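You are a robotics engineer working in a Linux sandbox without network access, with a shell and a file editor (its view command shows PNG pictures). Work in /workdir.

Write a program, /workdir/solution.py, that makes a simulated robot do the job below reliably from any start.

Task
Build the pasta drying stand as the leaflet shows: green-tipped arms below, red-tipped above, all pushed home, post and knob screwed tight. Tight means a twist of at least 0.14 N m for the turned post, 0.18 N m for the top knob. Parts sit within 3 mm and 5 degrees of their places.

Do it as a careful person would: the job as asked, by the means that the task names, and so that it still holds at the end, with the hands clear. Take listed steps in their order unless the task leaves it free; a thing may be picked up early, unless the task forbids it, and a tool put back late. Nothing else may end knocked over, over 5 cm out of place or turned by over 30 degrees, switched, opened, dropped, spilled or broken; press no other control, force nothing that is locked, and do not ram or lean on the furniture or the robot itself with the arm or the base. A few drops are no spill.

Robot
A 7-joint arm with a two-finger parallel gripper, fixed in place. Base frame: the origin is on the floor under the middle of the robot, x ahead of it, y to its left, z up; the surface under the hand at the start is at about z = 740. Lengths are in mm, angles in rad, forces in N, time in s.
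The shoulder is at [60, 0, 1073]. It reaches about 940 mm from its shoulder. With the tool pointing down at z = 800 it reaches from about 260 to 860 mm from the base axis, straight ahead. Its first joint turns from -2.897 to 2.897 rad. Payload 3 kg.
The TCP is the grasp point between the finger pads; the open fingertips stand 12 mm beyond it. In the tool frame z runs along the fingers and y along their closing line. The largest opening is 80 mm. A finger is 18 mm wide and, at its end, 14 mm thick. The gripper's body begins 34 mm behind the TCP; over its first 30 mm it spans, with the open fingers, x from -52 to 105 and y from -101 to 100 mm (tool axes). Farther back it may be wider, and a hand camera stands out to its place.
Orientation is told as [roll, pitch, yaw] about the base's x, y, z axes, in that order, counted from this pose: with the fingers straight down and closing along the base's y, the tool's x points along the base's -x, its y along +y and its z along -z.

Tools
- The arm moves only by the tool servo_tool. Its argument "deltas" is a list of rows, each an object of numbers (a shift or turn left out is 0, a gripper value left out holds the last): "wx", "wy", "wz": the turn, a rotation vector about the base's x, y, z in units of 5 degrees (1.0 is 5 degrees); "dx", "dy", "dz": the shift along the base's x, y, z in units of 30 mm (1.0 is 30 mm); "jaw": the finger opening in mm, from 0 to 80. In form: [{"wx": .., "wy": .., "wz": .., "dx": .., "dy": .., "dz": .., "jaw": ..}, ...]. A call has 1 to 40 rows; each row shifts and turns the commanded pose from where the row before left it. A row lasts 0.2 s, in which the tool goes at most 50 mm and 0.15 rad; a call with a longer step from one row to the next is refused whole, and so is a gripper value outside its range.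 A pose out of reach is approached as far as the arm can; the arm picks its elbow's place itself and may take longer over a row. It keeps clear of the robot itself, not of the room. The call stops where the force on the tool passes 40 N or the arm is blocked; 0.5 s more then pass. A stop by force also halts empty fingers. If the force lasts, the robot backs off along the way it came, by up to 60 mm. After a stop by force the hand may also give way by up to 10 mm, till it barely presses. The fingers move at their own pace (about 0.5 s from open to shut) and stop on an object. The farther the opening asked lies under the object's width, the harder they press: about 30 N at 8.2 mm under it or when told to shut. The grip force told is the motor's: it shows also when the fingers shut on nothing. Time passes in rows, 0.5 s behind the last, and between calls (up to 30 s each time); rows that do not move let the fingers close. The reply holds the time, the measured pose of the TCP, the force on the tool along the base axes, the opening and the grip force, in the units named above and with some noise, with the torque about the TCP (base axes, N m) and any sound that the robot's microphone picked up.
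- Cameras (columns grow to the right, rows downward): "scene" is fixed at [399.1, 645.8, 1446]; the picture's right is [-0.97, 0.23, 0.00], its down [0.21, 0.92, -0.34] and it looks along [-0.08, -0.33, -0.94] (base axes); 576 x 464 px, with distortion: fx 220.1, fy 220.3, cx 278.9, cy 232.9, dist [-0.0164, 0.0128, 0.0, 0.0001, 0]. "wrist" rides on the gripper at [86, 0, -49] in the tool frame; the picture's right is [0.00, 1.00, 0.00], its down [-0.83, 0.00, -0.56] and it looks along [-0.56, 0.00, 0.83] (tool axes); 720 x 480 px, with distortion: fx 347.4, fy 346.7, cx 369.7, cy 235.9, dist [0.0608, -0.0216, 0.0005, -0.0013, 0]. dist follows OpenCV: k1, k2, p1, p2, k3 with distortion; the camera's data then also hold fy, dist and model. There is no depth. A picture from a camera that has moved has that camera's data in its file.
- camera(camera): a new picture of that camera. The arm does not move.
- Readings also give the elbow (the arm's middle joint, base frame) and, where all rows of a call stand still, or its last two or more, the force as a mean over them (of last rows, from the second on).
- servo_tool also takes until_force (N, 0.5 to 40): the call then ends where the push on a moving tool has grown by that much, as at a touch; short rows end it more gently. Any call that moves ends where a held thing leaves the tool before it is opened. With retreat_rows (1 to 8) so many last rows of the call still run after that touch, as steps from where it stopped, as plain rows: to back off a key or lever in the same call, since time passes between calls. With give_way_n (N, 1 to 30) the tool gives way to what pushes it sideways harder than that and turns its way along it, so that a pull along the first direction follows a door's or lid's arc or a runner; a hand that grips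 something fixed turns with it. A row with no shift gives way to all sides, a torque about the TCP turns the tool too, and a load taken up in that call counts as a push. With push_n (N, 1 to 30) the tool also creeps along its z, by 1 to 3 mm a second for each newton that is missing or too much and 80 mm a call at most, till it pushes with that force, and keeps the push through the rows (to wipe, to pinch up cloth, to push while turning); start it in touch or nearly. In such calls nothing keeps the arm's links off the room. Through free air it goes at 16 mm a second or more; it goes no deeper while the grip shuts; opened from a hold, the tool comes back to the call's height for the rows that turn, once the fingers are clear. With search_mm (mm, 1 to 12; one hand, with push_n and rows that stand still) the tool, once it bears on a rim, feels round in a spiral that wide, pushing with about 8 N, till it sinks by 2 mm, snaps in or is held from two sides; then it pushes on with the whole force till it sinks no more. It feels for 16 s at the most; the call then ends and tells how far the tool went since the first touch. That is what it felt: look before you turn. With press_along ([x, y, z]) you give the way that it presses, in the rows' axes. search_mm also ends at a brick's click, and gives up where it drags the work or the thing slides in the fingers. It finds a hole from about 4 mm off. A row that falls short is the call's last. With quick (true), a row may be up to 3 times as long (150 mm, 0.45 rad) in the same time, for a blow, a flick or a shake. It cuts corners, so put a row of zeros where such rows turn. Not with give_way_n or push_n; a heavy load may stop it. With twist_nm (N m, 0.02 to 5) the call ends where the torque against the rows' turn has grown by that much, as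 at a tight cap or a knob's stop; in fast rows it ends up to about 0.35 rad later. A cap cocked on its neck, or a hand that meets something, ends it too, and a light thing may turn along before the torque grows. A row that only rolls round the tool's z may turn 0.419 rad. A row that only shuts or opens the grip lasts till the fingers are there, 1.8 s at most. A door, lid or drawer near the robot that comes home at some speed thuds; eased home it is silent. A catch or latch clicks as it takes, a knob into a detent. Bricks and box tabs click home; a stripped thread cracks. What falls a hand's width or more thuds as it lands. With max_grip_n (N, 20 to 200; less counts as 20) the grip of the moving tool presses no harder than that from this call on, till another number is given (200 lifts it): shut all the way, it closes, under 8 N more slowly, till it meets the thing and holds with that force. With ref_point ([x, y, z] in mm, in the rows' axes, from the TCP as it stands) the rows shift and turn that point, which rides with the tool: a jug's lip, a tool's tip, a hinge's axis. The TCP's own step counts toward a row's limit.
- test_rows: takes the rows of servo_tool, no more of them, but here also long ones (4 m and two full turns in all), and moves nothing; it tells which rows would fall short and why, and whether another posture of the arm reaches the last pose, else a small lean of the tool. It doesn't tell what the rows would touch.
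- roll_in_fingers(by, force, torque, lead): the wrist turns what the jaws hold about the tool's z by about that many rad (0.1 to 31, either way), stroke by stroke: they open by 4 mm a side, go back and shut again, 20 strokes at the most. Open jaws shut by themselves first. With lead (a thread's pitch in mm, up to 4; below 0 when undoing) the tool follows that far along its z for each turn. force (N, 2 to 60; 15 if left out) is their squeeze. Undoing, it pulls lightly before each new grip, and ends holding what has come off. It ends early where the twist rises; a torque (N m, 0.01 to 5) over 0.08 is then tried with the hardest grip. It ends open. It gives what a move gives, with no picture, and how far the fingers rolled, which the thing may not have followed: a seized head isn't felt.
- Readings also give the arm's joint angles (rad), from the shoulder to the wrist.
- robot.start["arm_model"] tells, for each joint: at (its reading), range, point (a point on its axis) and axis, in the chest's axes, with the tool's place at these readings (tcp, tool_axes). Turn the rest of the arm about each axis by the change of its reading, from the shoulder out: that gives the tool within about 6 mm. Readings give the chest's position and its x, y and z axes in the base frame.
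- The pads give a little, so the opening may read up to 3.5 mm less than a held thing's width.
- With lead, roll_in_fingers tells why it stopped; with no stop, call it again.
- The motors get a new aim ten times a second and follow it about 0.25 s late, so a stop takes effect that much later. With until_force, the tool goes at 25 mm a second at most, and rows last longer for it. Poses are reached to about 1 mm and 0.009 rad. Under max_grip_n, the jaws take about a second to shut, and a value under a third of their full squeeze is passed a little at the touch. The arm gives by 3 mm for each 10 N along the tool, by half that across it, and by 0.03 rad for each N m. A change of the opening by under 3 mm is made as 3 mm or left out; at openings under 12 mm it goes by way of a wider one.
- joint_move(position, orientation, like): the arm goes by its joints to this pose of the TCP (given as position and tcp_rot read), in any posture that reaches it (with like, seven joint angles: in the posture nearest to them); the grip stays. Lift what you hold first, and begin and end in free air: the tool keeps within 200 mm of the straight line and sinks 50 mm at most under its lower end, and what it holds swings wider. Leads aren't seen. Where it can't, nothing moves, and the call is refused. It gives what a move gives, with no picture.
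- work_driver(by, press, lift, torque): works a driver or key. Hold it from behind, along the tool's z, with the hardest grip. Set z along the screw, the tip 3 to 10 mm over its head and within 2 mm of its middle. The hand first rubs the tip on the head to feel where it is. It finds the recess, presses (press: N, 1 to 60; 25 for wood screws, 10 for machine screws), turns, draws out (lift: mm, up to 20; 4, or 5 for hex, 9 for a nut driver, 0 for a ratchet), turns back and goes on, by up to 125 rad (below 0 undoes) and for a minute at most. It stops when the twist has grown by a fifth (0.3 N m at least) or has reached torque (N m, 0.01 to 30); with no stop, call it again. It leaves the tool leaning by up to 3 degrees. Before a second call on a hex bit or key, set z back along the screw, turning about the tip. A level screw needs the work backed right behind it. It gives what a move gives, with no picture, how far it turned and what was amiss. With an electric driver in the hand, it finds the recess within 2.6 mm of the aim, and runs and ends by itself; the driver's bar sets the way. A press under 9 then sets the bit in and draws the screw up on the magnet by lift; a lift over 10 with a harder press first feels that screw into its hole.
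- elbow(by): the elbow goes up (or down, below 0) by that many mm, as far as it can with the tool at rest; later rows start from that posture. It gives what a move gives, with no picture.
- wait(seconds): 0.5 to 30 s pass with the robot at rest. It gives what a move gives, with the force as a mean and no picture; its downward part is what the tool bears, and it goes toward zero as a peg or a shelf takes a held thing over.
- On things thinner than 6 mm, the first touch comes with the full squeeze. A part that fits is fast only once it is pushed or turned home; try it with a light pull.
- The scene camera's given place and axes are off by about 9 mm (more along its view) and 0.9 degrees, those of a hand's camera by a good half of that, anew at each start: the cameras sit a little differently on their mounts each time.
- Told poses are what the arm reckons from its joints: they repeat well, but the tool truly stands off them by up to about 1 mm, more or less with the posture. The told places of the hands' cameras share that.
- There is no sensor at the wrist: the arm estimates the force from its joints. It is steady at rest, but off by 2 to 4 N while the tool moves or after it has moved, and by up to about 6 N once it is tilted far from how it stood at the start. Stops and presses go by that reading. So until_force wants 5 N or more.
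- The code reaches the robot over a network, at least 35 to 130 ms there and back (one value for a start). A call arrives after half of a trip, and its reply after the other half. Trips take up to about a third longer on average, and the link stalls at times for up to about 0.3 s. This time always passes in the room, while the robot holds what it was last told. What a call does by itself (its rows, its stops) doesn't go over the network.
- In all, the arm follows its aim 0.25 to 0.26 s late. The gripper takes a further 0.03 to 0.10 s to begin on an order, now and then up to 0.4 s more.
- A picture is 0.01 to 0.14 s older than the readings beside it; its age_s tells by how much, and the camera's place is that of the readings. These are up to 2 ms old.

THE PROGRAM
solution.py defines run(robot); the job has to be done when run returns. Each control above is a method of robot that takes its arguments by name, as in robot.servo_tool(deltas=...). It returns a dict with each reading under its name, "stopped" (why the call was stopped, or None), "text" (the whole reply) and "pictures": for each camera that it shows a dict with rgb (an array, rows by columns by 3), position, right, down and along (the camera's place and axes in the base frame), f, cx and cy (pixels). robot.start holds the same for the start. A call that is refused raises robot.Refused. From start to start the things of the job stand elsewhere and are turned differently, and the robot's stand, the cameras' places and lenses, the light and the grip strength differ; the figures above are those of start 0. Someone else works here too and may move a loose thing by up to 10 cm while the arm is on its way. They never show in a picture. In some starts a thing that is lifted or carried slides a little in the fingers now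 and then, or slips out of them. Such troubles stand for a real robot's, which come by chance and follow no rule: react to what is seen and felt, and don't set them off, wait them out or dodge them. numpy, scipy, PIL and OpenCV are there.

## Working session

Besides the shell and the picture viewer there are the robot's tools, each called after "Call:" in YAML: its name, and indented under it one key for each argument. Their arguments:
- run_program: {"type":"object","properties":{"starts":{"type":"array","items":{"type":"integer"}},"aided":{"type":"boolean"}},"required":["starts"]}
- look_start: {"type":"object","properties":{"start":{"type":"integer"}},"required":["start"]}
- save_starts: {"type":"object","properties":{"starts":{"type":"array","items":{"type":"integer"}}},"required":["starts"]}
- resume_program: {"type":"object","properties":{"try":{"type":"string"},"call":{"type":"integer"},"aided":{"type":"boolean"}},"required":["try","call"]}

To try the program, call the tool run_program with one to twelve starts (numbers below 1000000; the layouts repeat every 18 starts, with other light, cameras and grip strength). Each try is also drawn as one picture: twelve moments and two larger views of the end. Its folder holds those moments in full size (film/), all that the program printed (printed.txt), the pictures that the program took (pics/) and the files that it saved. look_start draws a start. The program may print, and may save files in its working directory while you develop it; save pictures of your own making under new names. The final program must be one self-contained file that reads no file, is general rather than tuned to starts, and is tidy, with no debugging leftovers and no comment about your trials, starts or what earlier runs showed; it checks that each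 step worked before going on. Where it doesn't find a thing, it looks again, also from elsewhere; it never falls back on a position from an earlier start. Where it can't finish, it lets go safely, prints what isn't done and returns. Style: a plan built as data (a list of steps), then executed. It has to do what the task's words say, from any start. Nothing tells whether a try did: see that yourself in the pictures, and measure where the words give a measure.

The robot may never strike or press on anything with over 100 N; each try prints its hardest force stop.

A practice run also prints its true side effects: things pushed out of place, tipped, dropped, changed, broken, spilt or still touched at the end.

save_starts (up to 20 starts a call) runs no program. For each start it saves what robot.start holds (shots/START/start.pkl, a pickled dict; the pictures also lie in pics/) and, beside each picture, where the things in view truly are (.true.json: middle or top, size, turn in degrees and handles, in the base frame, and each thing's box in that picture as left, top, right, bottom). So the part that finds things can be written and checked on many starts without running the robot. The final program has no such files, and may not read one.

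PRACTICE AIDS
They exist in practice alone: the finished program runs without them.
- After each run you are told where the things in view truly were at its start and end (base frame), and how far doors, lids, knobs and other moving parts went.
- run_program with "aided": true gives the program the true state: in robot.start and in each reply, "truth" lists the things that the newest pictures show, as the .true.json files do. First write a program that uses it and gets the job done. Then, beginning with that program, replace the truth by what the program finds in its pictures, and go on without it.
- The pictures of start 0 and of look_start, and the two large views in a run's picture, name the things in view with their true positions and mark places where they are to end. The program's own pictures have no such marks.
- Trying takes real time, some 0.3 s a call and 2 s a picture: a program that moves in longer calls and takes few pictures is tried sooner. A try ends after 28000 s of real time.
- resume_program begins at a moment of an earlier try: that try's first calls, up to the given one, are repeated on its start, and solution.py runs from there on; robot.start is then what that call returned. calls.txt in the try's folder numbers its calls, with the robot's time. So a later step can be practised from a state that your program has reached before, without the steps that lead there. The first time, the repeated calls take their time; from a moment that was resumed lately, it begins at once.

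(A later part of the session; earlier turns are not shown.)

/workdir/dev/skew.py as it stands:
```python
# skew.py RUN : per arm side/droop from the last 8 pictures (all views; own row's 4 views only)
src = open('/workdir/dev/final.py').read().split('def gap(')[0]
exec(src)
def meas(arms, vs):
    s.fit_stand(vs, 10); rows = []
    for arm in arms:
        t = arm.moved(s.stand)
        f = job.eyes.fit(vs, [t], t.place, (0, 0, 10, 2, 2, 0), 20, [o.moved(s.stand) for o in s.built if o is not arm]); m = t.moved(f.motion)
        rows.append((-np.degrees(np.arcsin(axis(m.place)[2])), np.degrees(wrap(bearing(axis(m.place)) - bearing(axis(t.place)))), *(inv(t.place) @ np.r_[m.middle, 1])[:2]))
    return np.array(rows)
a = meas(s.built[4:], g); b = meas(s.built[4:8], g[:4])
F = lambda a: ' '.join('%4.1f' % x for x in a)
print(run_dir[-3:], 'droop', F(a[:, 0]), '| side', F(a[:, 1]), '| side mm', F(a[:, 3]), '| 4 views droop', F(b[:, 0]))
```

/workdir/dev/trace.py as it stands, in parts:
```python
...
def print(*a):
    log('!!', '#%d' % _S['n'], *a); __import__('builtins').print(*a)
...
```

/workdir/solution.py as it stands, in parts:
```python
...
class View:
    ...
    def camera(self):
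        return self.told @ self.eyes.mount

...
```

Call:
run_program:
  starts: [463,464,465,466,467,468]

```text
start 463: the program ran to its end; ended at 1241 s after 615 calls; force stops 0; side effects: none; picture: runs/079_start463/film.png
truly, at the start (base frame, mm): marble foot middle [320.0, 542.0, 758.0], turned -48.0 degrees; arm hub middle [235.0, 315.0, 768.0], turned 150.0 degrees; long green-tipped arm middle [-20.0, 819.0, 764.0], turned -45.0 degrees; long green-tipped arm middle [10.0, 789.0, 764.0], turned -45.0 degrees; long green-tipped arm middle [39.0, 759.0, 764.0], turned -45.0 degrees; long green-tipped arm middle [69.0, 730.0, 764.0], turned -45.0 degrees; short red-tipped arm middle [447.0, 352.0, 764.0], turned -45.0 degrees; short red-tipped arm middle [477.0, 323.0, 764.0], turned -45.0 degrees; short red-tipped arm middle [506.0, 293.0, 764.0], turned -45.0 degrees; short red-tipped arm middle [536.0, 263.0, 764.0], turned -45.0 degrees; turned post middle [140.0, 692.0, 758.0], turned -122.0 degrees; top knob middle [259.0, 677.0, 757.0], turned 106.0 degrees; leaflet middle [518.0, 718.0, 873.0], turned -50.0 degrees
truly, at the end (base frame, mm): marble foot middle [247.0, 563.0, 758.0], turned -45.0 degrees; arm hub middle [247.0, 563.0, 935.0], turned 154.0 degrees; long green-tipped arm middle [164.0, 604.0, 921.0], turned 64.0 degrees; long green-tipped arm middle [287.0, 647.0, 921.0], turned -26.0 degrees; long green-tipped arm middle [207.0, 479.0, 921.0], turned 154.0 degrees; long green-tipped arm middle [331.0, 523.0, 921.0], turned -116.0 degrees; short red-tipped arm middle [224.0, 632.0, 943.0], turned 19.0 degrees; short red-tipped arm middle [179.0, 539.0, 943.0], turned 110.0 degrees; short red-tipped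 arm middle [316.0, 587.0, 943.0], turned -71.0 degrees; short red-tipped arm middle [271.0, 494.0, 943.0], turned -161.0 degrees; turned post middle [247.0, 563.0, 869.0], turned -21.0 degrees; top knob middle [247.0, 563.0, 980.0], turned 101.0 degrees
The stand is built.

start 464: the program ran to its end; ended at 1336 s after 651 calls; force stops 0; side effects: none; picture: runs/079_start464/film.png
truly, at the start (base frame, mm): marble foot middle [270.0, 331.0, 758.0], turned -144.0 degrees; arm hub middle [513.0, 407.0, 768.0], turned 26.0 degrees; long green-tipped arm middle [51.0, 748.0, 764.0], turned -45.0 degrees; long green-tipped arm middle [81.0, 718.0, 764.0], turned -45.0 degrees; long green-tipped arm middle [110.0, 689.0, 764.0], turned -45.0 degrees; long green-tipped arm middle [140.0, 659.0, 764.0], turned -45.0 degrees; short red-tipped arm middle [518.0, 281.0, 764.0], turned -45.0 degrees; short red-tipped arm middle [547.0, 252.0, 764.0], turned -45.0 degrees; short red-tipped arm middle [577.0, 222.0, 764.0], turned -45.0 degrees; short red-tipped arm middle [607.0, 192.0, 764.0], turned -45.0 degrees; turned post middle [436.0, 530.0, 758.0], turned -1.0 degrees; top knob middle [282.0, 601.0, 757.0], turned -110.0 degrees
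truly, at the end (base frame, mm): marble foot middle [301.0, 476.0, 758.0], turned -143.0 degrees; arm hub middle [301.0, 476.0, 935.0], turned 57.0 degrees; long green-tipped arm middle [224.0, 526.0, 921.0], turned 57.0 degrees; long green-tipped arm middle [352.0, 554.0, 922.0], turned -33.0 degrees; long green-tipped arm middle [251.0, 399.0, 921.0], turned 147.0 degrees; long green-tipped arm middle [380.0, 426.0, 921.0], turned 57.0 degrees; short red-tipped arm middle [287.0, 548.0, 943.0], turned 12.0 degrees; short red-tipped arm middle [230.0, 461.0, 943.0], turned 102.0 degrees; short red-tipped arm middle [372.0, 492.0, 943.0], turned -77.0 degrees; short red-tipped arm middle [317.0, 405.0, 943.0], turned -168.0 degrees; turned post middle [301.0, 476.0, 869.0], turned 71.0 degrees; top knob middle [301.0, 476.0, 980.0], turned -134.0 degrees
Setback in 'push green-tipped arm 1 home': the green-tipped arm slipped out of the fingers
The stand is built.

start 465: the program ran to its end; ended at 1381 s after 734 calls; force stops 0; side effects: none; picture: runs/079_start465/film.png
truly, at the start (base frame, mm): marble foot middle [350.0, 525.0, 758.0], turned -115.0 degrees; arm hub middle [642.0, 180.0, 768.0], turned 5.0 degrees; long green-tipped arm middle [-20.0, 819.0, 764.0], turned -45.0 degrees; long green-tipped arm middle [10.0, 789.0, 764.0], turned -45.0 degrees; long green-tipped arm middle [39.0, 759.0, 764.0], turned -45.0 degrees; long green-tipped arm middle [69.0, 730.0, 764.0], turned -45.0 degrees; short red-tipped arm middle [447.0, 352.0, 764.0], turned -45.0 degrees; short red-tipped arm middle [477.0, 323.0, 764.0], turned -45.0 degrees; short red-tipped arm middle [506.0, 293.0, 764.0], turned -45.0 degrees; short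 red-tipped arm middle [536.0, 263.0, 764.0], turned -45.0 degrees; turned post middle [95.0, 545.0, 758.0], turned 56.0 degrees; top knob middle [493.0, 469.0, 757.0], turned 127.0 degrees
truly, at the end (base frame, mm): marble foot middle [247.0, 565.0, 758.0], turned -104.0 degrees; arm hub middle [247.0, 566.0, 935.0], turned 69.0 degrees; long green-tipped arm middle [161.0, 599.0, 920.0], turned 70.0 degrees; long green-tipped arm middle [281.0, 652.0, 921.0], turned -21.0 degrees; long green-tipped arm middle [213.0, 480.0, 920.0], turned 158.0 degrees; long green-tipped arm middle [333.0, 532.0, 921.0], turned -111.0 degrees; short red-tipped arm middle [218.0, 632.0, 943.0], turned 24.0 degrees; short red-tipped arm middle [181.0, 535.0, 943.0], turned 115.0 degrees; short red-tipped arm middle [314.0, 595.0, 943.0], turned -66.0 degrees; short red-tipped arm middle [277.0, 499.0, 943.0], turned -156.0 degrees; turned post middle [247.0, 565.0, 869.0], turned 124.0 degrees; top knob middle [247.0, 565.0, 980.0], turned 113.0 degrees
Setback in 'stand the post on the foot's stud': the post slipped out of the fingers
Setback in 'push green-tipped arm 4 home': the green-tipped arm slipped out of the fingers
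The stand is built.

start 466: the program ran to its end; ended at 1208 s after 593 calls; force stops 0; side effects: none; picture: runs/079_start466/film.png
truly, at the start (base frame, mm): marble foot middle [466.0, 109.0, 758.0], turned -151.0 degrees; arm hub middle [626.0, -54.0, 768.0], turned 170.0 degrees; long green-tipped arm middle [565.0, 543.0, 764.0], turned -90.0 degrees; long green-tipped arm middle [565.0, 501.0, 764.0], turned -90.0 degrees; long green-tipped arm middle [565.0, 459.0, 764.0], turned -90.0 degrees; long green-tipped arm middle [565.0, 417.0, 764.0], turned -90.0 degrees; short red-tipped arm middle [565.0, -117.0, 764.0], turned -90.0 degrees; short red-tipped arm middle [565.0, -159.0, 764.0], turned -90.0 degrees; short red-tipped arm middle [565.0, -201.0, 764.0], turned -90.0 degrees; short red-tipped arm middle [565.0, -243.0, 764.0], turned -90.0 degrees; turned post middle [629.0, 56.0, 758.0], turned -135.0 degrees; top knob middle [606.0, 324.0, 757.0], turned 43.0 degrees; leaflet middle [899.0, 192.0, 873.0], turned -96.0 degrees
truly, at the end (base frame, mm): marble foot middle [566.0, 178.0, 758.0], turned -148.0 degrees; arm hub middle [567.0, 177.0, 935.0], turned -165.0 degrees; long green-tipped arm middle [543.0, 267.0, 921.0], turned 15.0 degrees; long green-tipped arm middle [656.0, 201.0, 921.0], turned -75.0 degrees; long green-tipped arm middle [477.0, 154.0, 921.0], turned 104.0 degrees; long green-tipped arm middle [590.0, 88.0, 921.0], turned -165.0 degrees; short red-tipped arm middle [604.0, 240.0, 943.0], turned -30.0 degrees; short red-tipped arm middle [504.0, 214.0, 943.0], turned 60.0 degrees; short red-tipped arm middle [629.0, 140.0, 943.0], turned -120.0 degrees; short red-tipped arm middle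 [530.0, 115.0, 943.0], turned 150.0 degrees; turned post middle [566.0, 178.0, 869.0], turned 92.0 degrees; top knob middle [566.0, 178.0, 980.0], turned 19.0 degrees
The stand is built.

start 467: the program ran to its end; ended at 1279 s after 677 calls; force stops 0; side effects: none; picture: runs/079_start467/film.png
truly, at the start (base frame, mm): marble foot middle [288.0, 380.0, 758.0], turned -90.0 degrees; arm hub middle [575.0, 372.0, 768.0], turned -98.0 degrees; long green-tipped arm middle [86.0, 713.0, 764.0], turned -45.0 degrees; long green-tipped arm middle [116.0, 683.0, 764.0], turned -45.0 degrees; long green-tipped arm middle [146.0, 653.0, 764.0], turned -45.0 degrees; long green-tipped arm middle [175.0, 624.0, 764.0], turned -45.0 degrees; short red-tipped arm middle [553.0, 246.0, 764.0], turned -45.0 degrees; short red-tipped arm middle [583.0, 216.0, 764.0], turned -45.0 degrees; short red-tipped arm middle [612.0, 187.0, 764.0], turned -45.0 degrees; short red-tipped arm middle [642.0, 157.0, 764.0], turned -45.0 degrees; turned post middle [-9.0, 748.0, 758.0], turned 76.0 degrees; top knob middle [326.0, 549.0, 757.0], turned -126.0 degrees
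truly, at the end (base frame, mm): marble foot middle [331.0, 457.0, 758.0], turned -90.0 degrees; arm hub middle [331.0, 457.0, 935.0], turned -78.0 degrees; long green-tipped arm middle [240.0, 438.0, 921.0], turned 102.0 degrees; long green-tipped arm middle [312.0, 548.0, 921.0], turned -28.0 degrees; long green-tipped arm middle [422.0, 476.0, 921.0], turned -78.0 degrees; long green-tipped arm middle [351.0, 366.0, 921.0], turned -168.0 degrees; short red-tipped arm middle [270.0, 497.0, 943.0], turned 57.0 degrees; short red-tipped arm middle [370.0, 518.0, 943.0], turned -33.0 degrees; short red-tipped arm middle [291.0, 396.0, 943.0], turned 146.0 degrees; short red-tipped arm middle [392.0, 417.0, 943.0], turned -123.0 degrees; turned post middle [331.0, 457.0, 869.0], turned 90.0 degrees; top knob middle [331.0, 457.0, 980.0], turned -116.0 degrees; leaflet middle [615.0, 645.0, 873.0], turned -53.0 degrees
Setback in 'push green-tipped arm 3 home': the green-tipped arm slipped out of the fingers
Setback in 'push green-tipped arm 4 home': the hand cannot get at a green-tipped arm
The stand is built.

start 468: the program ran to its end; ended at 1509 s after 737 calls; force stops 0; side effects: none; picture: runs/079_start468/film.png
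truly, at the start (base frame, mm): marble foot middle [301.0, 513.0, 758.0], turned -36.0 degrees; arm hub middle [581.0, 514.0, 768.0], turned -119.0 degrees; long green-tipped arm middle [51.0, 819.0, 764.0], turned -45.0 degrees; long green-tipped arm middle [81.0, 789.0, 764.0], turned -45.0 degrees; long green-tipped arm middle [110.0, 759.0, 764.0], turned -45.0 degrees; long green-tipped arm middle [140.0, 730.0, 764.0], turned -45.0 degrees; short red-tipped arm middle [518.0, 352.0, 764.0], turned -45.0 degrees; short red-tipped arm middle [547.0, 322.0, 764.0], turned -45.0 degrees; short red-tipped arm middle [577.0, 293.0, 764.0], turned -45.0 degrees; short red-tipped arm middle [607.0, 263.0, 764.0], turned -45.0 degrees; turned post middle [117.0, 581.0, 758.0], turned -155.0 degrees; top knob middle [386.0, 687.0, 757.0], turned 18.0 degrees
truly, at the end (base frame, mm): marble foot middle [281.0, 524.0, 758.0], turned -39.0 degrees; arm hub middle [281.0, 524.0, 935.0], turned -121.0 degrees; long green-tipped arm middle [202.0, 572.0, 921.0], turned 59.0 degrees; long green-tipped arm middle [329.0, 603.0, 922.0], turned -31.0 degrees; long green-tipped arm middle [233.0, 445.0, 921.0], turned 149.0 degrees; long green-tipped arm middle [361.0, 476.0, 920.0], turned -121.0 degrees; short red-tipped arm middle [264.0, 595.0, 943.0], turned 14.0 degrees; short red-tipped arm middle [211.0, 506.0, 943.0], turned 104.0 degrees; short red-tipped arm middle [353.0, 541.0, 943.0], turned -77.0 degrees; short red-tipped arm middle [300.0, 454.0, 943.0], turned -166.0 degrees; turned post middle [281.0, 524.0, 869.0], turned -53.0 degrees; top knob middle [281.0, 524.0, 980.0], turned 7.0 degrees
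The stand is built.
```

```bash
cd /workdir; for r in runs/079_start*; do timeout 100 python3 dev/skew.py $(basename $r) 2>&1 | tail -1 | cut -d'|' -f1,3; timeout 100 python3 dev/final.py $(basename $r) | sed -n 2p | cut -c13-68; done; cmp solution.py bak/solution_079.py && echo clean
```

```text
463 droop  0.6  0.7  0.1  0.5  2.4  2.4  2.4  2.4 | side mm -0.0 -0.1 -0.5  0.5  0.6 -0.3 -0.0 -0.2 
 multi   -1.1  -0.2  -0.9  -0.8  -0.7  -0.6  -0.8  -0.7 
464 droop  0.7  0.8 -0.3  0.9  2.4  2.4  2.4  2.4 | side mm  0.1  0.0  0.5 -0.2  0.5 -0.0 -0.6 -0.2 
 multi   -0.2  -1.1  -1.2  -1.1  -0.9  -0.9  -0.9  -0.9 
465 droop  0.7  1.1  0.9  1.1  2.4  2.4  2.6  2.6 | side mm -0.0  0.3 -0.0 -0.3 -0.1 -1.1 -0.5 -1.1 
 multi   -0.8  -0.8  -0.8  -0.9  -0.6  -0.5  -0.2  -0.2 
466 droop  0.6  0.8  0.6  0.6  2.4  2.4  2.4  2.4 | side mm  0.2  0.2 -0.5 -0.5  0.3 -0.2  0.2  0.2 
 multi   -0.7  -1.0  -0.9  -1.1  -0.8  -0.9  -0.6  -0.5 
467 droop  0.3  0.0  0.6  0.0  2.3  2.0  2.4  2.2 | side mm -0.2  0.0  0.6  0.0  0.1 -0.4  0.6  0.3 
 multi   -0.3  -1.2  -0.9  -0.5  -0.4  -0.8  -0.6  -0.9 
468 droop  0.8  0.8  0.1  0.3  2.5  2.5  2.6  2.4 | side mm -0.0  0.1 -0.0 -0.4  0.2 -0.4  0.5 -0.8 
 multi   -1.2  -0.8  -1.3  -0.9  -0.8  -0.5  -0.5  -0.7 
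clean
```

Call:
run_program:
  starts: [469,470,471,472,473,474]

```text
start 469: the program ran to its end; ended at 1256 s after 654 calls; force stops 0; side effects: none; picture: runs/080_start469/film.png
truly, at the start (base frame, mm): marble foot middle [242.0, 568.0, 758.0], turned 49.0 degrees; arm hub middle [383.0, 446.0, 768.0], turned 24.0 degrees; long green-tipped arm middle [122.0, 819.0, 764.0], turned -45.0 degrees; long green-tipped arm middle [151.0, 789.0, 764.0], turned -45.0 degrees; long green-tipped arm middle [181.0, 759.0, 764.0], turned -45.0 degrees; long green-tipped arm middle [211.0, 730.0, 764.0], turned -45.0 degrees; short red-tipped arm middle [588.0, 352.0, 764.0], turned -45.0 degrees; short red-tipped arm middle [618.0, 322.0, 764.0], turned -45.0 degrees; short red-tipped arm middle [648.0, 293.0, 764.0], turned -45.0 degrees; short red-tipped arm middle [677.0, 263.0, 764.0], turned -45.0 degrees; turned post middle [437.0, 691.0, 758.0], turned -60.0 degrees; top knob middle [412.0, 315.0, 757.0], turned -142.0 degrees
truly, at the end (base frame, mm): marble foot middle [239.0, 541.0, 758.0], turned 45.0 degrees; arm hub middle [239.0, 541.0, 935.0], turned 22.0 degrees; long green-tipped arm middle [204.0, 626.0, 921.0], turned 22.0 degrees; long green-tipped arm middle [325.0, 575.0, 921.0], turned -69.0 degrees; long green-tipped arm middle [153.0, 506.0, 921.0], turned 112.0 degrees; long green-tipped arm middle [273.0, 455.0, 921.0], turned -158.0 degrees; short red-tipped arm middle [172.0, 569.0, 943.0], turned 67.0 degrees; short red-tipped arm middle [267.0, 607.0, 943.0], turned -24.0 degrees; short red-tipped arm middle [210.0, 474.0, 943.0], turned 157.0 degrees; short red-tipped arm middle [305.0, 512.0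, 943.0], turned -113.0 degrees; turned post middle [239.0, 541.0, 869.0], turned 146.0 degrees; top knob middle [239.0, 541.0, 980.0], turned -132.0 degrees
The stand is built.

start 470: the program ran to its end; ended at 1364 s after 691 calls; force stops 0; side effects: none; picture: runs/080_start470/film.png
truly, at the start (base frame, mm): marble foot middle [470.0, 500.0, 758.0], turned -43.0 degrees; arm hub middle [393.0, 333.0, 768.0], turned 11.0 degrees; long green-tipped arm middle [51.0, 819.0, 764.0], turned -45.0 degrees; long green-tipped arm middle [80.0, 789.0, 764.0], turned -45.0 degrees; long green-tipped arm middle [110.0, 759.0, 764.0], turned -45.0 degrees; long green-tipped arm middle [140.0, 730.0, 764.0], turned -45.0 degrees; short red-tipped arm middle [518.0, 352.0, 764.0], turned -45.0 degrees; short red-tipped arm middle [547.0, 323.0, 764.0], turned -45.0 degrees; short red-tipped arm middle [577.0, 293.0, 764.0], turned -45.0 degrees; short red-tipped arm middle [607.0, 263.0, 764.0], turned -45.0 degrees; turned post middle [280.0, 413.0, 758.0], turned 4.0 degrees; top knob middle [353.0, 601.0, 757.0], turned -153.0 degrees
truly, at the end (base frame, mm): marble foot middle [296.0, 552.0, 758.0], turned -30.0 degrees; arm hub middle [296.0, 552.0, 935.0], turned 16.0 degrees; long green-tipped arm middle [271.0, 641.0, 920.0], turned 16.0 degrees; long green-tipped arm middle [207.0, 527.0, 921.0], turned 106.0 degrees; long green-tipped arm middle [385.0, 578.0, 922.0], turned -74.0 degrees; long green-tipped arm middle [321.0, 463.0, 922.0], turned -164.0 degrees; short red-tipped arm middle [233.0, 588.0, 943.0], turned 61.0 degrees; short red-tipped arm middle [331.0, 616.0, 943.0], turned -28.0 degrees; short red-tipped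 arm middle [261.0, 489.0, 943.0], turned 151.0 degrees; short red-tipped arm middle [359.0, 516.0, 943.0], turned -120.0 degrees; turned post middle [296.0, 552.0, 869.0], turned 152.0 degrees; top knob middle [296.0, 552.0, 980.0], turned -168.0 degrees; leaflet middle [563.0, 700.0, 873.0], turned -45.0 degrees
The stand is built.

start 471: the program ran to its end; ended at 553 s after 283 calls; force stops 0; side effects: pasta hub on the floor; picture: runs/080_start471/film.png
truly, at the start (base frame, mm): marble foot middle [236.0, 553.0, 758.0], turned -33.0 degrees; arm hub middle [479.0, 428.0, 768.0], turned 169.0 degrees; long green-tipped arm middle [121.0, 819.0, 764.0], turned -45.0 degrees; long green-tipped arm middle [151.0, 789.0, 764.0], turned -45.0 degrees; long green-tipped arm middle [181.0, 759.0, 764.0], turned -45.0 degrees; long green-tipped arm middle [211.0, 730.0, 764.0], turned -45.0 degrees; short red-tipped arm middle [588.0, 352.0, 764.0], turned -45.0 degrees; short red-tipped arm middle [618.0, 323.0, 764.0], turned -45.0 degrees; short red-tipped arm middle [648.0, 293.0, 764.0], turned -45.0 degrees; short red-tipped arm middle [677.0, 263.0, 764.0], turned -45.0 degrees; turned post middle [416.0, 662.0, 758.0], turned -85.0 degrees; top knob middle [364.0, 365.0, 757.0], turned 55.0 degrees
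truly, at the end (base frame, mm): marble foot middle [236.0, 554.0, 758.0], turned -34.0 degrees; long green-tipped arm middle [121.0, 819.0, 764.0], turned -45.0 degrees; long green-tipped arm middle [151.0, 789.0, 764.0], turned -45.0 degrees; long green-tipped arm middle [181.0, 759.0, 764.0], turned -45.0 degrees; long green-tipped arm middle [211.0, 730.0, 764.0], turned -45.0 degrees; short red-tipped arm middle [588.0, 352.0, 764.0], turned -45.0 degrees; short red-tipped arm middle [618.0, 323.0, 764.0], turned -45.0 degrees; short red-tipped arm middle [648.0, 293.0, 764.0], turned -45.0 degrees; short red-tipped arm middle [677.0, 263.0, 764.0], turned -45.0 degrees; turned post middle [236.0, 554.0, 869.0], turned 151.0 degrees; top knob middle [356.0, 373.0, 757.0], turned 57.0 degrees
Setback in 'slide the hub onto the pin': the hub slipped out of the fingers
Setback in 'slide the hub onto the pin': no hub is to be seen
Setback in 'slide the hub onto the pin': the hub is not where it was
Setback in 'slide the hub onto the pin': the hub is not where it was
Setback in 'slide the hub onto the pin': no hub is to be seen
Setback in 'slide the hub onto the pin': the hub is not where it was
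Setback in 'slide the hub onto the pin': the hub is not where it was
Setback in 'slide the hub onto the pin': no hub is to be seen
Setback in 'slide the hub onto the pin': the hub is not where it was
Not done: slide the hub onto the pin; set the knob on the pin; screw the knob down; tighten the knob; make room round the stand; push green-tipped arm 1 home; push green-tipped arm 2 home; push green-tipped arm 3 home; push green-tipped arm 4 home; push red-tipped arm 1 home; push red-tipped arm 2 home; push red-tipped arm 3 home; push red-tipped arm 4 home; check that the post and the knob are still tight; check that all the arms are still home, and set them straight

start 472: the program ran to its end; ended at 1388 s after 713 calls; force stops 0; side effects: none; picture: runs/080_start472/film.png
truly, at the start (base frame, mm): marble foot middle [241.0, 442.0, 758.0], turned -18.0 degrees; arm hub middle [458.0, 430.0, 768.0], turned -33.0 degrees; long green-tipped arm middle [16.0, 783.0, 764.0], turned -45.0 degrees; long green-tipped arm middle [45.0, 754.0, 764.0], turned -45.0 degrees; long green-tipped arm middle [75.0, 724.0, 764.0], turned -45.0 degrees; long green-tipped arm middle [105.0, 694.0, 764.0], turned -45.0 degrees; short red-tipped arm middle [482.0, 317.0, 764.0], turned -45.0 degrees; short red-tipped arm middle [512.0, 287.0, 764.0], turned -45.0 degrees; short red-tipped arm middle [542.0, 257.0, 764.0], turned -45.0 degrees; short red-tipped arm middle [571.0, 228.0, 764.0], turned -45.0 degrees; turned post middle [173.0, 665.0, 758.0], turned -129.0 degrees; top knob middle [629.0, 351.0, 757.0], turned 162.0 degrees; leaflet middle [460.0, 731.0, 873.0], turned -48.0 degrees
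truly, at the end (base frame, mm): marble foot middle [240.0, 500.0, 758.0], turned -17.0 degrees; arm hub middle [240.0, 500.0, 935.0], turned -24.0 degrees; long green-tipped arm middle [155.0, 538.0, 920.0], turned 66.0 degrees; long green-tipped arm middle [278.0, 584.0, 921.0], turned -24.0 degrees; long green-tipped arm middle [202.0, 416.0, 921.0], turned 156.0 degrees; long green-tipped arm middle [324.0, 462.0, 920.0], turned -114.0 degrees; short red-tipped arm middle [213.0, 568.0, 943.0], turned 22.0 degrees; short red-tipped arm middle [172.0, 475.0, 943.0], turned 110.0 degrees; short red-tipped arm middle [308.0, 526.0, 943.0], turned -69.0 degrees; short red-tipped arm middle [267.0, 432.0, 943.0], turned -158.0 degrees; turned post middle [240.0, 500.0, 869.0], turned 0.0 degrees; top knob middle [240.0, 500.0, 980.0], turned -176.0 degrees
The stand is built.

start 473: the program ran to its end; ended at 1376 s after 690 calls; force stops 0; side effects: none; picture: runs/080_start473/film.png
truly, at the start (base frame, mm): marble foot middle [238.0, 551.0, 758.0], turned 163.0 degrees; arm hub middle [272.0, 339.0, 768.0], turned 73.0 degrees; long green-tipped arm middle [-20.0, 819.0, 764.0], turned -45.0 degrees; long green-tipped arm middle [10.0, 789.0, 764.0], turned -45.0 degrees; long green-tipped arm middle [40.0, 759.0, 764.0], turned -45.0 degrees; long green-tipped arm middle [69.0, 730.0, 764.0], turned -45.0 degrees; short red-tipped arm middle [447.0, 352.0, 764.0], turned -45.0 degrees; short red-tipped arm middle [477.0, 322.0, 764.0], turned -45.0 degrees; short red-tipped arm middle [506.0, 293.0, 764.0], turned -45.0 degrees; short red-tipped arm middle [536.0, 263.0, 764.0], turned -45.0 degrees; turned post middle [120.0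, 663.0, 758.0], turned 27.0 degrees; top knob middle [438.0, 553.0, 757.0], turned -134.0 degrees
truly, at the end (base frame, mm): marble foot middle [236.0, 550.0, 758.0], turned 165.0 degrees; arm hub middle [236.0, 550.0, 935.0], turned 70.0 degrees; long green-tipped arm middle [149.0, 581.0, 921.0], turned 70.0 degrees; long green-tipped arm middle [268.0, 637.0, 921.0], turned -20.0 degrees; long green-tipped arm middle [204.0, 463.0, 922.0], turned 160.0 degrees; long green-tipped arm middle [324.0, 519.0, 920.0], turned -109.0 degrees; short red-tipped arm middle [204.0, 616.0, 943.0], turned 26.0 degrees; short red-tipped arm middle [170.0, 520.0, 943.0], turned 114.0 degrees; short red-tipped arm middle [302.0, 582.0, 943.0], turned -64.0 degrees; short red-tipped arm middle [267.0, 484.0, 943.0], turned -155.0 degrees; turned post middle [236.0, 550.0, 869.0], turned 162.0 degrees; top knob middle [236.0, 550.0, 980.0], turned -156.0 degrees
Setback in 'slide the hub onto the pin': the fingers closed to 0 mm on a thing 58 mm wide
The stand is built.

start 474: the program ran to its end; ended at 1163 s after 580 calls; force stops 0; side effects: none; picture: runs/080_start474/film.png
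truly, at the start (base frame, mm): marble foot middle [283.0, 510.0, 758.0], turned -45.0 degrees; arm hub middle [357.0, 683.0, 768.0], turned -9.0 degrees; long green-tipped arm middle [-20.0, 819.0, 764.0], turned -45.0 degrees; long green-tipped arm middle [10.0, 789.0, 764.0], turned -45.0 degrees; long green-tipped arm middle [40.0, 759.0, 764.0], turned -45.0 degrees; long green-tipped arm middle [69.0, 730.0, 764.0], turned -45.0 degrees; short red-tipped arm middle [447.0, 352.0, 764.0], turned -45.0 degrees; short red-tipped arm middle [477.0, 322.0, 764.0], turned -45.0 degrees; short red-tipped arm middle [506.0, 293.0, 764.0], turned -45.0 degrees; short red-tipped arm middle [536.0, 263.0, 764.0], turned -45.0 degrees; turned post middle [132.0, 630.0, 758.0], turned -86.0 degrees; top knob middle [208.0, 739.0, 757.0], turned -95.0 degrees; leaflet middle [504.0, 769.0, 873.0], turned -47.0 degrees
truly, at the end (base frame, mm): marble foot middle [233.0, 550.0, 758.0], turned -40.0 degrees; arm hub middle [233.0, 550.0, 935.0], turned 23.0 degrees; long green-tipped arm middle [197.0, 635.0, 921.0], turned 23.0 degrees; long green-tipped arm middle [148.0, 514.0, 921.0], turned 113.0 degrees; long green-tipped arm middle [318.0, 585.0, 921.0], turned -68.0 degrees; long green-tipped arm middle [268.0, 464.0, 921.0], turned -158.0 degrees; short red-tipped arm middle [166.0, 577.0, 943.0], turned 68.0 degrees; short red-tipped arm middle [261.0, 617.0, 943.0], turned -23.0 degrees; short red-tipped arm middle [205.0, 483.0, 943.0], turned 157.0 degrees; short red-tipped arm middle [300.0, 522.0, 943.0], turned -113.0 degrees; turned post middle [233.0, 550.0, 869.0], turned 150.0 degrees; top knob middle [233.0, 550.0, 980.0], turned -110.0 degrees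; leaflet middle [504.0, 769.0, 873.0], turned -47.0 degrees
The stand is built.
```

```bash
cd /workdir; cat dev/replay.py | head -40; cat dev/camlist.py; cat dev/mont.py; sed -n 125,185p runs/080_start471/calls.txt | tr '\n' ';'; ls runs/080_start471/pics | tr '\n' ' '; ls runs/080_start471/film
```

```text
import sys, json, glob, pickle, resource, time, faulthandler, types
faulthandler.enable()
exec(''.join(open(f).read() for f in sorted(glob.glob('/workdir/src/*.py'))))
from PIL import Image
run_dir, start = sys.argv[1], int(sys.argv[2])
def load(f):
    d = json.load(open(f[:-4] + '.json')); d['rgb'] = np.array(Image.open(f).convert('RGB')); return d
files = sorted(glob.glob(f'/workdir/runs/{run_dir}/pics/*_wrist.png'))
st = dict(pickle.load(open(f'/workdir/shots/{start%18}/start.pkl', 'rb')), stopped=None)
pics = iter(files[1:])
robot = types.SimpleNamespace(start=st, Refused=KeyError, camera=lambda camera: dict(pictures=dict(wrist=load(next(pics)))))
job = Job(robot)
Scene.visit = lambda *a: 0
def mem(tag): print(tag, 'peak MB', resource.getrusage(resource.RUSAGE_SELF).ru_maxrss // 1024, 'cpu %.1f' % time.process_time(), flush=True)
mem('loaded')
for name in ('sweep', 'chart', 'calibrate', 'find'):
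    def w(fn, name=name):
        def f(*a, **k):
            r = fn(*a, **k); mem(name); return r
        return f
    setattr(Scene, name, w(getattr(Scene, name)))
job.scene.survey()
print([(t.part.name[:5], t.middle.round(1).tolist()) for t in job.scene.loose], origin(job.scene.stand))
import sys,glob,json
r=sys.argv[1]; lo,hi=int(sys.argv[2]),int(sys.argv[3])
calls=[l.split() for l in open(f'/workdir/runs/{r}/calls.txt')]
files=iter(sorted(glob.glob(f'/workdir/runs/{r}/pics/*_wrist.json'),key=lambda f:int(f.split('/')[-1][:-11]))[1:])
for c in calls:
    s=f'{c[0]} {c[1]} {c[3][:5]}'
    if c[3]=='camera':
        f=next(files); s+=' ['+f.split('/')[-1][:-11]+'] '+str([round(v) for v in json.load(open(f))['position']])
    if lo<=int(c[0])<=hi: print(s,end='; ')
print()
import sys,cv2,numpy as np
out=sys.argv[1]; cols=int(sys.argv[2]); sc=float(sys.argv[3]); fs=sys.argv[4:]
ims=[cv2.imread(f) for f in fs]
w,h=int(ims[0].shape[1]*sc),int(ims[0].shape[0]*sc)
L=[]
for f,i in zip(fs,ims):
    i=cv2.resize(i,(w,h),interpolation=cv2.INTER_AREA if sc<1 else cv2.INTER_CUBIC); cv2.putText(i,f.split('/')[-1][:-4],(4,14),0,0.5,(0,255,255),1); L.append(i)
while len(L)%cols: L.append(np.zeros_like(L[0]))
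cv2.imwrite(out,np.vstack([np.hstack(L[i:i+cols]) for i in range(0,len(L),cols)]))
125 276.5 s servo_tool;126 277.5 s servo_tool;127 279.3 s servo_tool;128 280.6 s servo_tool;129 283.2 s joint_move;130 283.2 s camera;131 285.6 s joint_move;132 285.7 s camera;133 288.9 s joint_move;134 288.9 s camera;135 292.7 s joint_move;136 292.7 s camera;137 295.7 s joint_move;138 295.7 s camera;139 299.4 s joint_move;140 299.5 s camera;141 306.6 s joint_move;142 306.6 s camera;143 309.3 s joint_move;144 309.3 s camera;145 311.9 s joint_move;146 312.0 s camera;147 314.7 s servo_tool;148 317.3 s joint_move;149 317.3 s camera;150 319.7 s joint_move;151 319.8 s camera;152 321.8 s joint_move;153 321.9 s camera;154 326.1 s joint_move;155 326.1 s camera;156 329.1 s joint_move;157 329.2 s camera;158 332.1 s joint_move;159 332.1 s camera;160 339.3 s joint_move;161 339.4 s camera;162 341.5 s joint_move;163 341.6 s camera;164 344.9 s joint_move;165 345.0 s camera;166 351.2 s joint_move;167 351.2 s camera;168 352.0 s servo_tool;169 354.5 s joint_move;170 354.5 s camera;171 356.2 s joint_move;172 356.3 s camera;173 359.1 s joint_move;174 359.1 s camera;175 361.0 s joint_move;176 361.1 s camera;177 365.5 s joint_move;178 365.5 s camera;179 368.5 s joint_move;180 368.6 s camera;181 371.7 s joint_move;182 371.7 s camera;183 380.0 s joint_move;184 380.1 s camera;185 382.5 s joint_move;000_scene.json 000_scene.png 000_wrist.json 000_wrist.png 003_wrist.json 003_wrist.png 006_wrist.json 006_wrist.png 008_wrist.json 008_wrist.png 010_wrist.json 010_wrist.png 014_wrist.json 014_wrist.png 016_wrist.json 016_wrist.png 019_wrist.json 019_wrist.png 021_wrist.json 021_wrist.png 024_wrist.json 024_wrist.png 026_wrist.json 026_wrist.png 029_wrist.json 029_wrist.png 042_wrist.json 042_wrist.png 050_wrist.json 050_wrist.png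 063_wrist.json 063_wrist.png 066_wrist.json 066_wrist.png 068_wrist.json 068_wrist.png 071_wrist.json 071_wrist.png 090_wrist.json 090_wrist.png 092_wrist.json 092_wrist.png 095_wrist.json 095_wrist.png 100_wrist.json 100_wrist.png 132_wrist.json 132_wrist.png 134_wrist.json 134_wrist.png 136_wrist.json 136_wrist.png 138_wrist.json 138_wrist.png 151_wrist.json 151_wrist.png 153_wrist.json 153_wrist.png 156_wrist.json 156_wrist.png 158_wrist.json 158_wrist.png 160_wrist.json 160_wrist.png 162_wrist.json 162_wrist.png 165_wrist.json 165_wrist.png 167_wrist.json 167_wrist.png 169_wrist.json 169_wrist.png 172_wrist.json 172_wrist.png 174_wrist.json 174_wrist.png 176_wrist.json 176_wrist.png 179_wrist.json 179_wrist.png 181_wrist.json 181_wrist.png 183_wrist.json 183_wrist.png 185_wrist.json 185_wrist.png 187_wrist.json 187_wrist.png 190_wrist.json 190_wrist.png 192_wrist.json 192_wrist.png 195_wrist.json 195_wrist.png 197_wrist.json 197_wrist.png 199_wrist.json 199_wrist.png 201_wrist.json 201_wrist.png 204_wrist.json 204_wrist.png 206_wrist.json 206_wrist.png 208_wrist.json 208_wrist.png 210_wrist.json 210_wrist.png 212_wrist.json 212_wrist.png 215_wrist.json 215_wrist.png 217_wrist.json 217_wrist.png 220_wrist.json 220_wrist.png 222_wrist.json 222_wrist.png 224_wrist.json 224_wrist.png 226_wrist.json 226_wrist.png 229_wrist.json 229_wrist.png 231_wrist.json 231_wrist.png 234_wrist.json 234_wrist.png 236_wrist.json 236_wrist.png 238_wrist.json 238_wrist.png 240_wrist.json 240_wrist.png 242_wrist.json 242_wrist.png 245_wrist.json 245_wrist.png 247_wrist.json 247_wrist.png 249_wrist.json 249_wrist.png 251_wrist.json 251_wrist.png 253_wrist.json 253_wrist.png 256_wrist.json 256_wrist.png 259_wrist.json 259_wrist.png 261_wrist.json 261_wrist.png 263_wrist.json 263_wrist.png 266_wrist.json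 266_wrist.png 268_wrist.json 268_wrist.png 270_wrist.json 270_wrist.png 273_wrist.json 273_wrist.png 275_wrist.json 275_wrist.png 277_wrist.json 277_wrist.png 279_wrist.json 279_wrist.png 282_wrist.json 282_wrist.png 284_wrist.json 284_wrist.png 286_wrist.json 286_wrist.png 289_wrist.json 289_wrist.png 291_wrist.json 291_wrist.png 293_wrist.json 293_wrist.png 296_wrist.json 296_wrist.png 298_wrist.json 298_wrist.png 300_wrist.json 300_wrist.png 302_wrist.json 302_wrist.png 304_wrist.json 304_wrist.png 307_wrist.json 307_wrist.png 309_wrist.json 309_wrist.png 311_wrist.json 311_wrist.png 313_wrist.json 313_wrist.png 315_wrist.json 315_wrist.png 00_0s.png
01_21s.png
02_47s.png
03_64s.png
04_84s.png
05_171s.png
06_243s.png
07_289s.png
08_345s.png
09_408s.png
10_480s.png
11_553s.png
```

View /workdir/runs/080_start471/film.png

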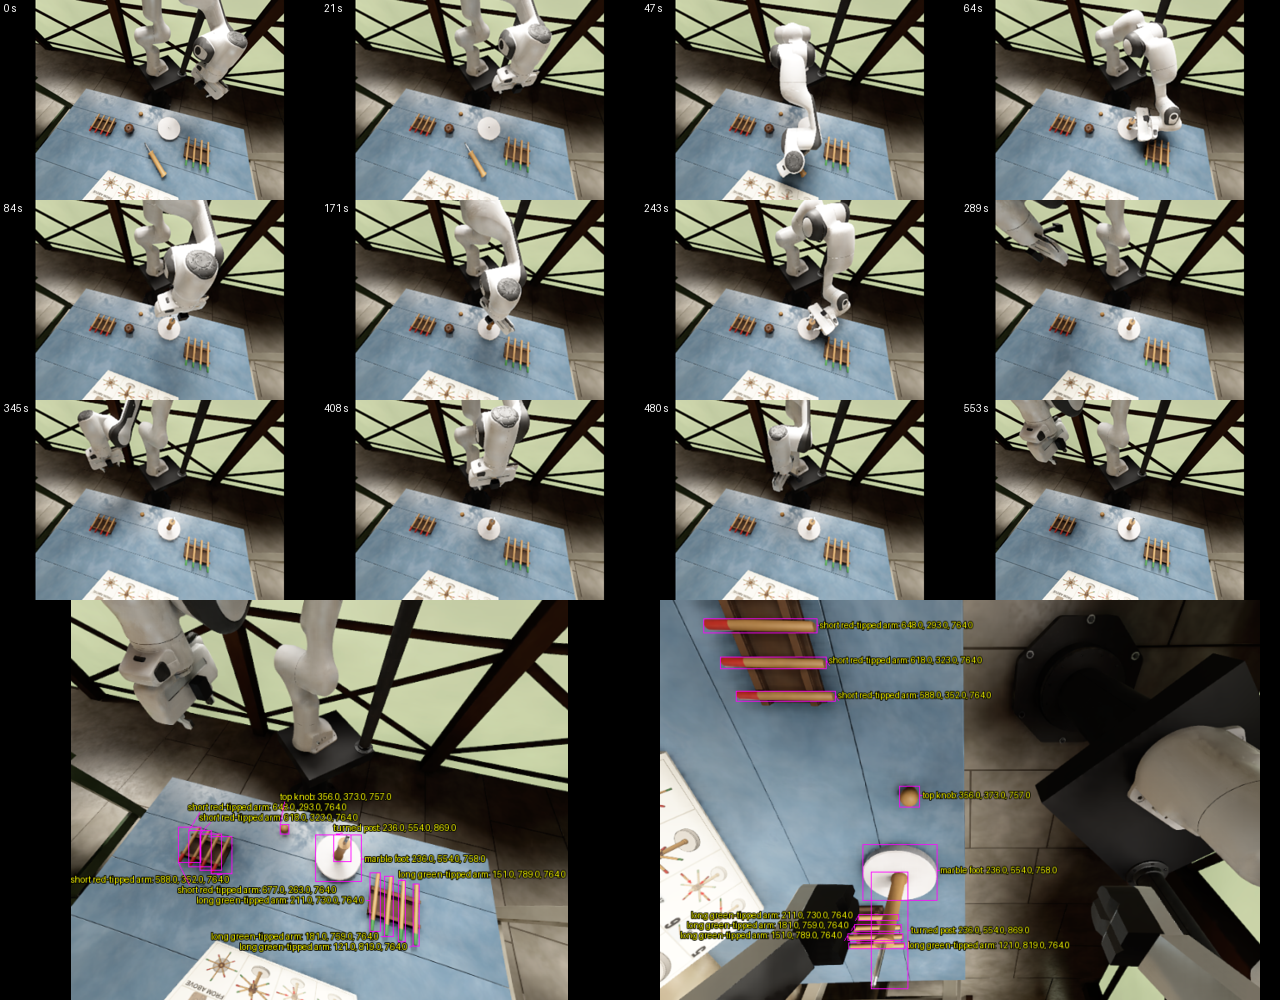

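```bash
cd /workdir && python3 dev/camlist.py 080_start471 100 134; ls -la runs/080_start471; sed -n 112,130p runs/080_start471/calls.txt
```

```text
100 245.0 servo; 101 245.8 servo; 102 246.7 servo; 103 247.7 servo; 104 248.6 servo; 105 249.5 servo; 106 250.5 servo; 107 251.4 servo; 108 252.8 servo; 109 253.5 servo; 110 254.9 servo; 111 258.6 joint; 112 258.7 camer [132] [21, 582, 1121]; 113 261.6 joint; 114 261.7 camer [134] [170, 348, 1121]; 115 264.6 joint; 116 264.7 camer [136] [426, 454, 1121]; 117 266.5 joint; 118 266.5 camer [138] [527, 358, 913]; 119 267.8 servo; 120 271.2 servo; 121 271.9 servo; 122 272.6 servo; 123 274.2 servo; 124 275.6 servo; 125 276.5 servo; 126 277.5 servo; 127 279.3 servo; 128 280.6 servo; 129 283.2 joint; 130 283.2 camer [151] [243, 331, 1249]; 131 285.6 joint; 132 285.7 camer [153] [44, 378, 1249]; 133 288.9 joint; 134 288.9 camer [156] [389, 186, 1249]; 
total 1544
drwxr-xr-x   4 agent agent    4096 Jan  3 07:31 .
drwxr-xr-x 209 agent agent   12288 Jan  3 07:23 ..
-rw-r--r--   1 agent agent    5948 Jan  1  1970 calls.txt
drwxr-xr-x   2 agent agent    4096 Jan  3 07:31 film
-rw-r--r--   1 agent agent 1444422 Jan  1  1970 film.png
drwxr-xr-x   2 agent agent   12288 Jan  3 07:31 pics
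-rw-r--r--   1 agent agent    1080 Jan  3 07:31 printed.txt
-rw-r--r--   1 agent agent   88568 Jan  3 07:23 solution.py
112 258.7 s camera
113 261.6 s joint_move
114 261.7 s camera
115 264.6 s joint_move
116 264.7 s camera
117 266.5 s joint_move
118 266.5 s camera
119 267.8 s servo_tool
120 271.2 s servo_tool
121 271.9 s servo_tool
122 272.6 s servo_tool
123 274.2 s servo_tool
124 275.6 s servo_tool
125 276.5 s servo_tool
126 277.5 s servo_tool
127 279.3 s servo_tool
128 280.6 s servo_tool
129 283.2 s joint_move
130 283.2 s camera
```

```bash
cd /workdir && cat > /tmp/peek.py <<'EOF'
def run(robot):
    print(robot.start['text'][:700])
    for _ in range(3):
        robot.camera(camera='scene'); robot.camera(camera='wrist')
        print(robot.wait(seconds=0.5)['text'][:500].replace('\n', ' | '))
EOF
cp /tmp/peek.py solution.py
```

```text
(no output)
```

Call:
resume_program:
  try: "080_start471"
  call: 127

```text
start 471: the program ran to its end; ended at 283 s after 9 calls; force stops 0; side effects: pasta hub on the floor; picture: runs/081_start471/film.png
truly, at the start (base frame, mm): marble foot middle [236.0, 553.0, 758.0], turned -33.0 degrees; arm hub middle [479.0, 428.0, 768.0], turned 169.0 degrees; long green-tipped arm middle [121.0, 819.0, 764.0], turned -45.0 degrees; long green-tipped arm middle [151.0, 789.0, 764.0], turned -45.0 degrees; long green-tipped arm middle [181.0, 759.0, 764.0], turned -45.0 degrees; long green-tipped arm middle [211.0, 730.0, 764.0], turned -45.0 degrees; short red-tipped arm middle [588.0, 352.0, 764.0], turned -45.0 degrees; short red-tipped arm middle [618.0, 323.0, 764.0], turned -45.0 degrees; short red-tipped arm middle [648.0, 293.0, 764.0], turned -45.0 degrees; short red-tipped arm middle [677.0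, 263.0, 764.0], turned -45.0 degrees; turned post middle [416.0, 662.0, 758.0], turned -85.0 degrees; top knob middle [364.0, 365.0, 757.0], turned 55.0 degrees
truly, at the end (base frame, mm): marble foot middle [236.0, 554.0, 758.0], turned -34.0 degrees; long green-tipped arm middle [121.0, 819.0, 764.0], turned -45.0 degrees; long green-tipped arm middle [151.0, 789.0, 764.0], turned -45.0 degrees; long green-tipped arm middle [181.0, 759.0, 764.0], turned -45.0 degrees; long green-tipped arm middle [211.0, 730.0, 764.0], turned -45.0 degrees; short red-tipped arm middle [588.0, 352.0, 764.0], turned -45.0 degrees; short red-tipped arm middle [618.0, 323.0, 764.0], turned -45.0 degrees; turned post middle [236.0, 554.0, 869.0], turned 151.0 degrees; top knob middle [356.0, 373.0, 757.0], turned 57.0 degrees
t: 279.3
position: [477.5, 427.0, 1065.1]
tcp_rot: [0.0, 0.002, 2.164]
wrist_force: [-1.5, -0.4, -1.9]
ft_torque: [-0.16, -0.1, 0.02]
finger_gap: 0.0
finger_force: 24.1
joint angles: [0.707, 0.154, 0.094, 1.888, -0.019, 1.1, -1.356]
elbow: [153.1, 89.9, 1372.8]
joints allow a turn about the tool's z of: [3.491, -2.269]
chest position: [-0.0, -0.1, 1072.9]
chest axes: [[1.0, 0.0, 0.0], [0.0, 1.0, 0.0], [0.0, 0.0, 1.0]]
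heard: thud
stopped in row 6: the held thing left the tool; the commanded pose is now the measured one
t: 280.4 | position: [477.6, 427.1, 1064.9] | tcp_rot: [-0.002, 0.002, 2.164] | wrist_force: [-0.8, -0.4, -1.4] | mean force: [-0.74, -0.31, -1.39] | ft_torque: [-0.12, -0.04, -0.02] | finger_gap: 0.0 | finger_force: 24.2 | joint angles: [0.707, 0.154, 0.094, 1.89, -0.019, 1.1, -1.354] | elbow: [153.1, 89.9, 1372.8] | chest position: [-0.0, -0.1, 1072.9] | chest axes: [[1.0, 0.0, 0.0], [0.0, 1.0, 0.0], [0.0, 0.0, 1.0]] | heard: thud
t: 281.6 | position: [477.6, 427.1, 1064.9] | tcp_rot: [-0.002, 0.002, 2.164] | wrist_force: [-0.7, -0.4, -1.3] | mean force: [-0.74, -0.32, -1.4] | ft_torque: [-0.12, -0.04, -0.02] | finger_gap: 0.0 | finger_force: 24.1 | joint angles: [0.707, 0.154, 0.094, 1.89, -0.019, 1.1, -1.354] | elbow: [153.1, 89.9, 1372.8] | chest position: [-0.0, -0.1, 1072.9] | chest axes: [[1.0, 0.0, 0.0], [0.0, 1.0, 0.0], [0.0, 0.0, 1.0]]
t: 282.8 | position: [477.6, 427.1, 1064.9] | tcp_rot: [-0.002, 0.002, 2.164] | wrist_force: [-0.7, -0.2, -1.4] | mean force: [-0.75, -0.31, -1.41] | ft_torque: [-0.13, -0.04, -0.01] | finger_gap: 0.0 | finger_force: 24.3 | joint angles: [0.707, 0.154, 0.094, 1.89, -0.019, 1.1, -1.354] | elbow: [153.1, 89.9, 1372.8] | chest position: [-0.0, -0.1, 1072.9] | chest axes: [[1.0, 0.0, 0.0], [0.0, 1.0, 0.0], [0.0, 0.0, 1.0]]
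```

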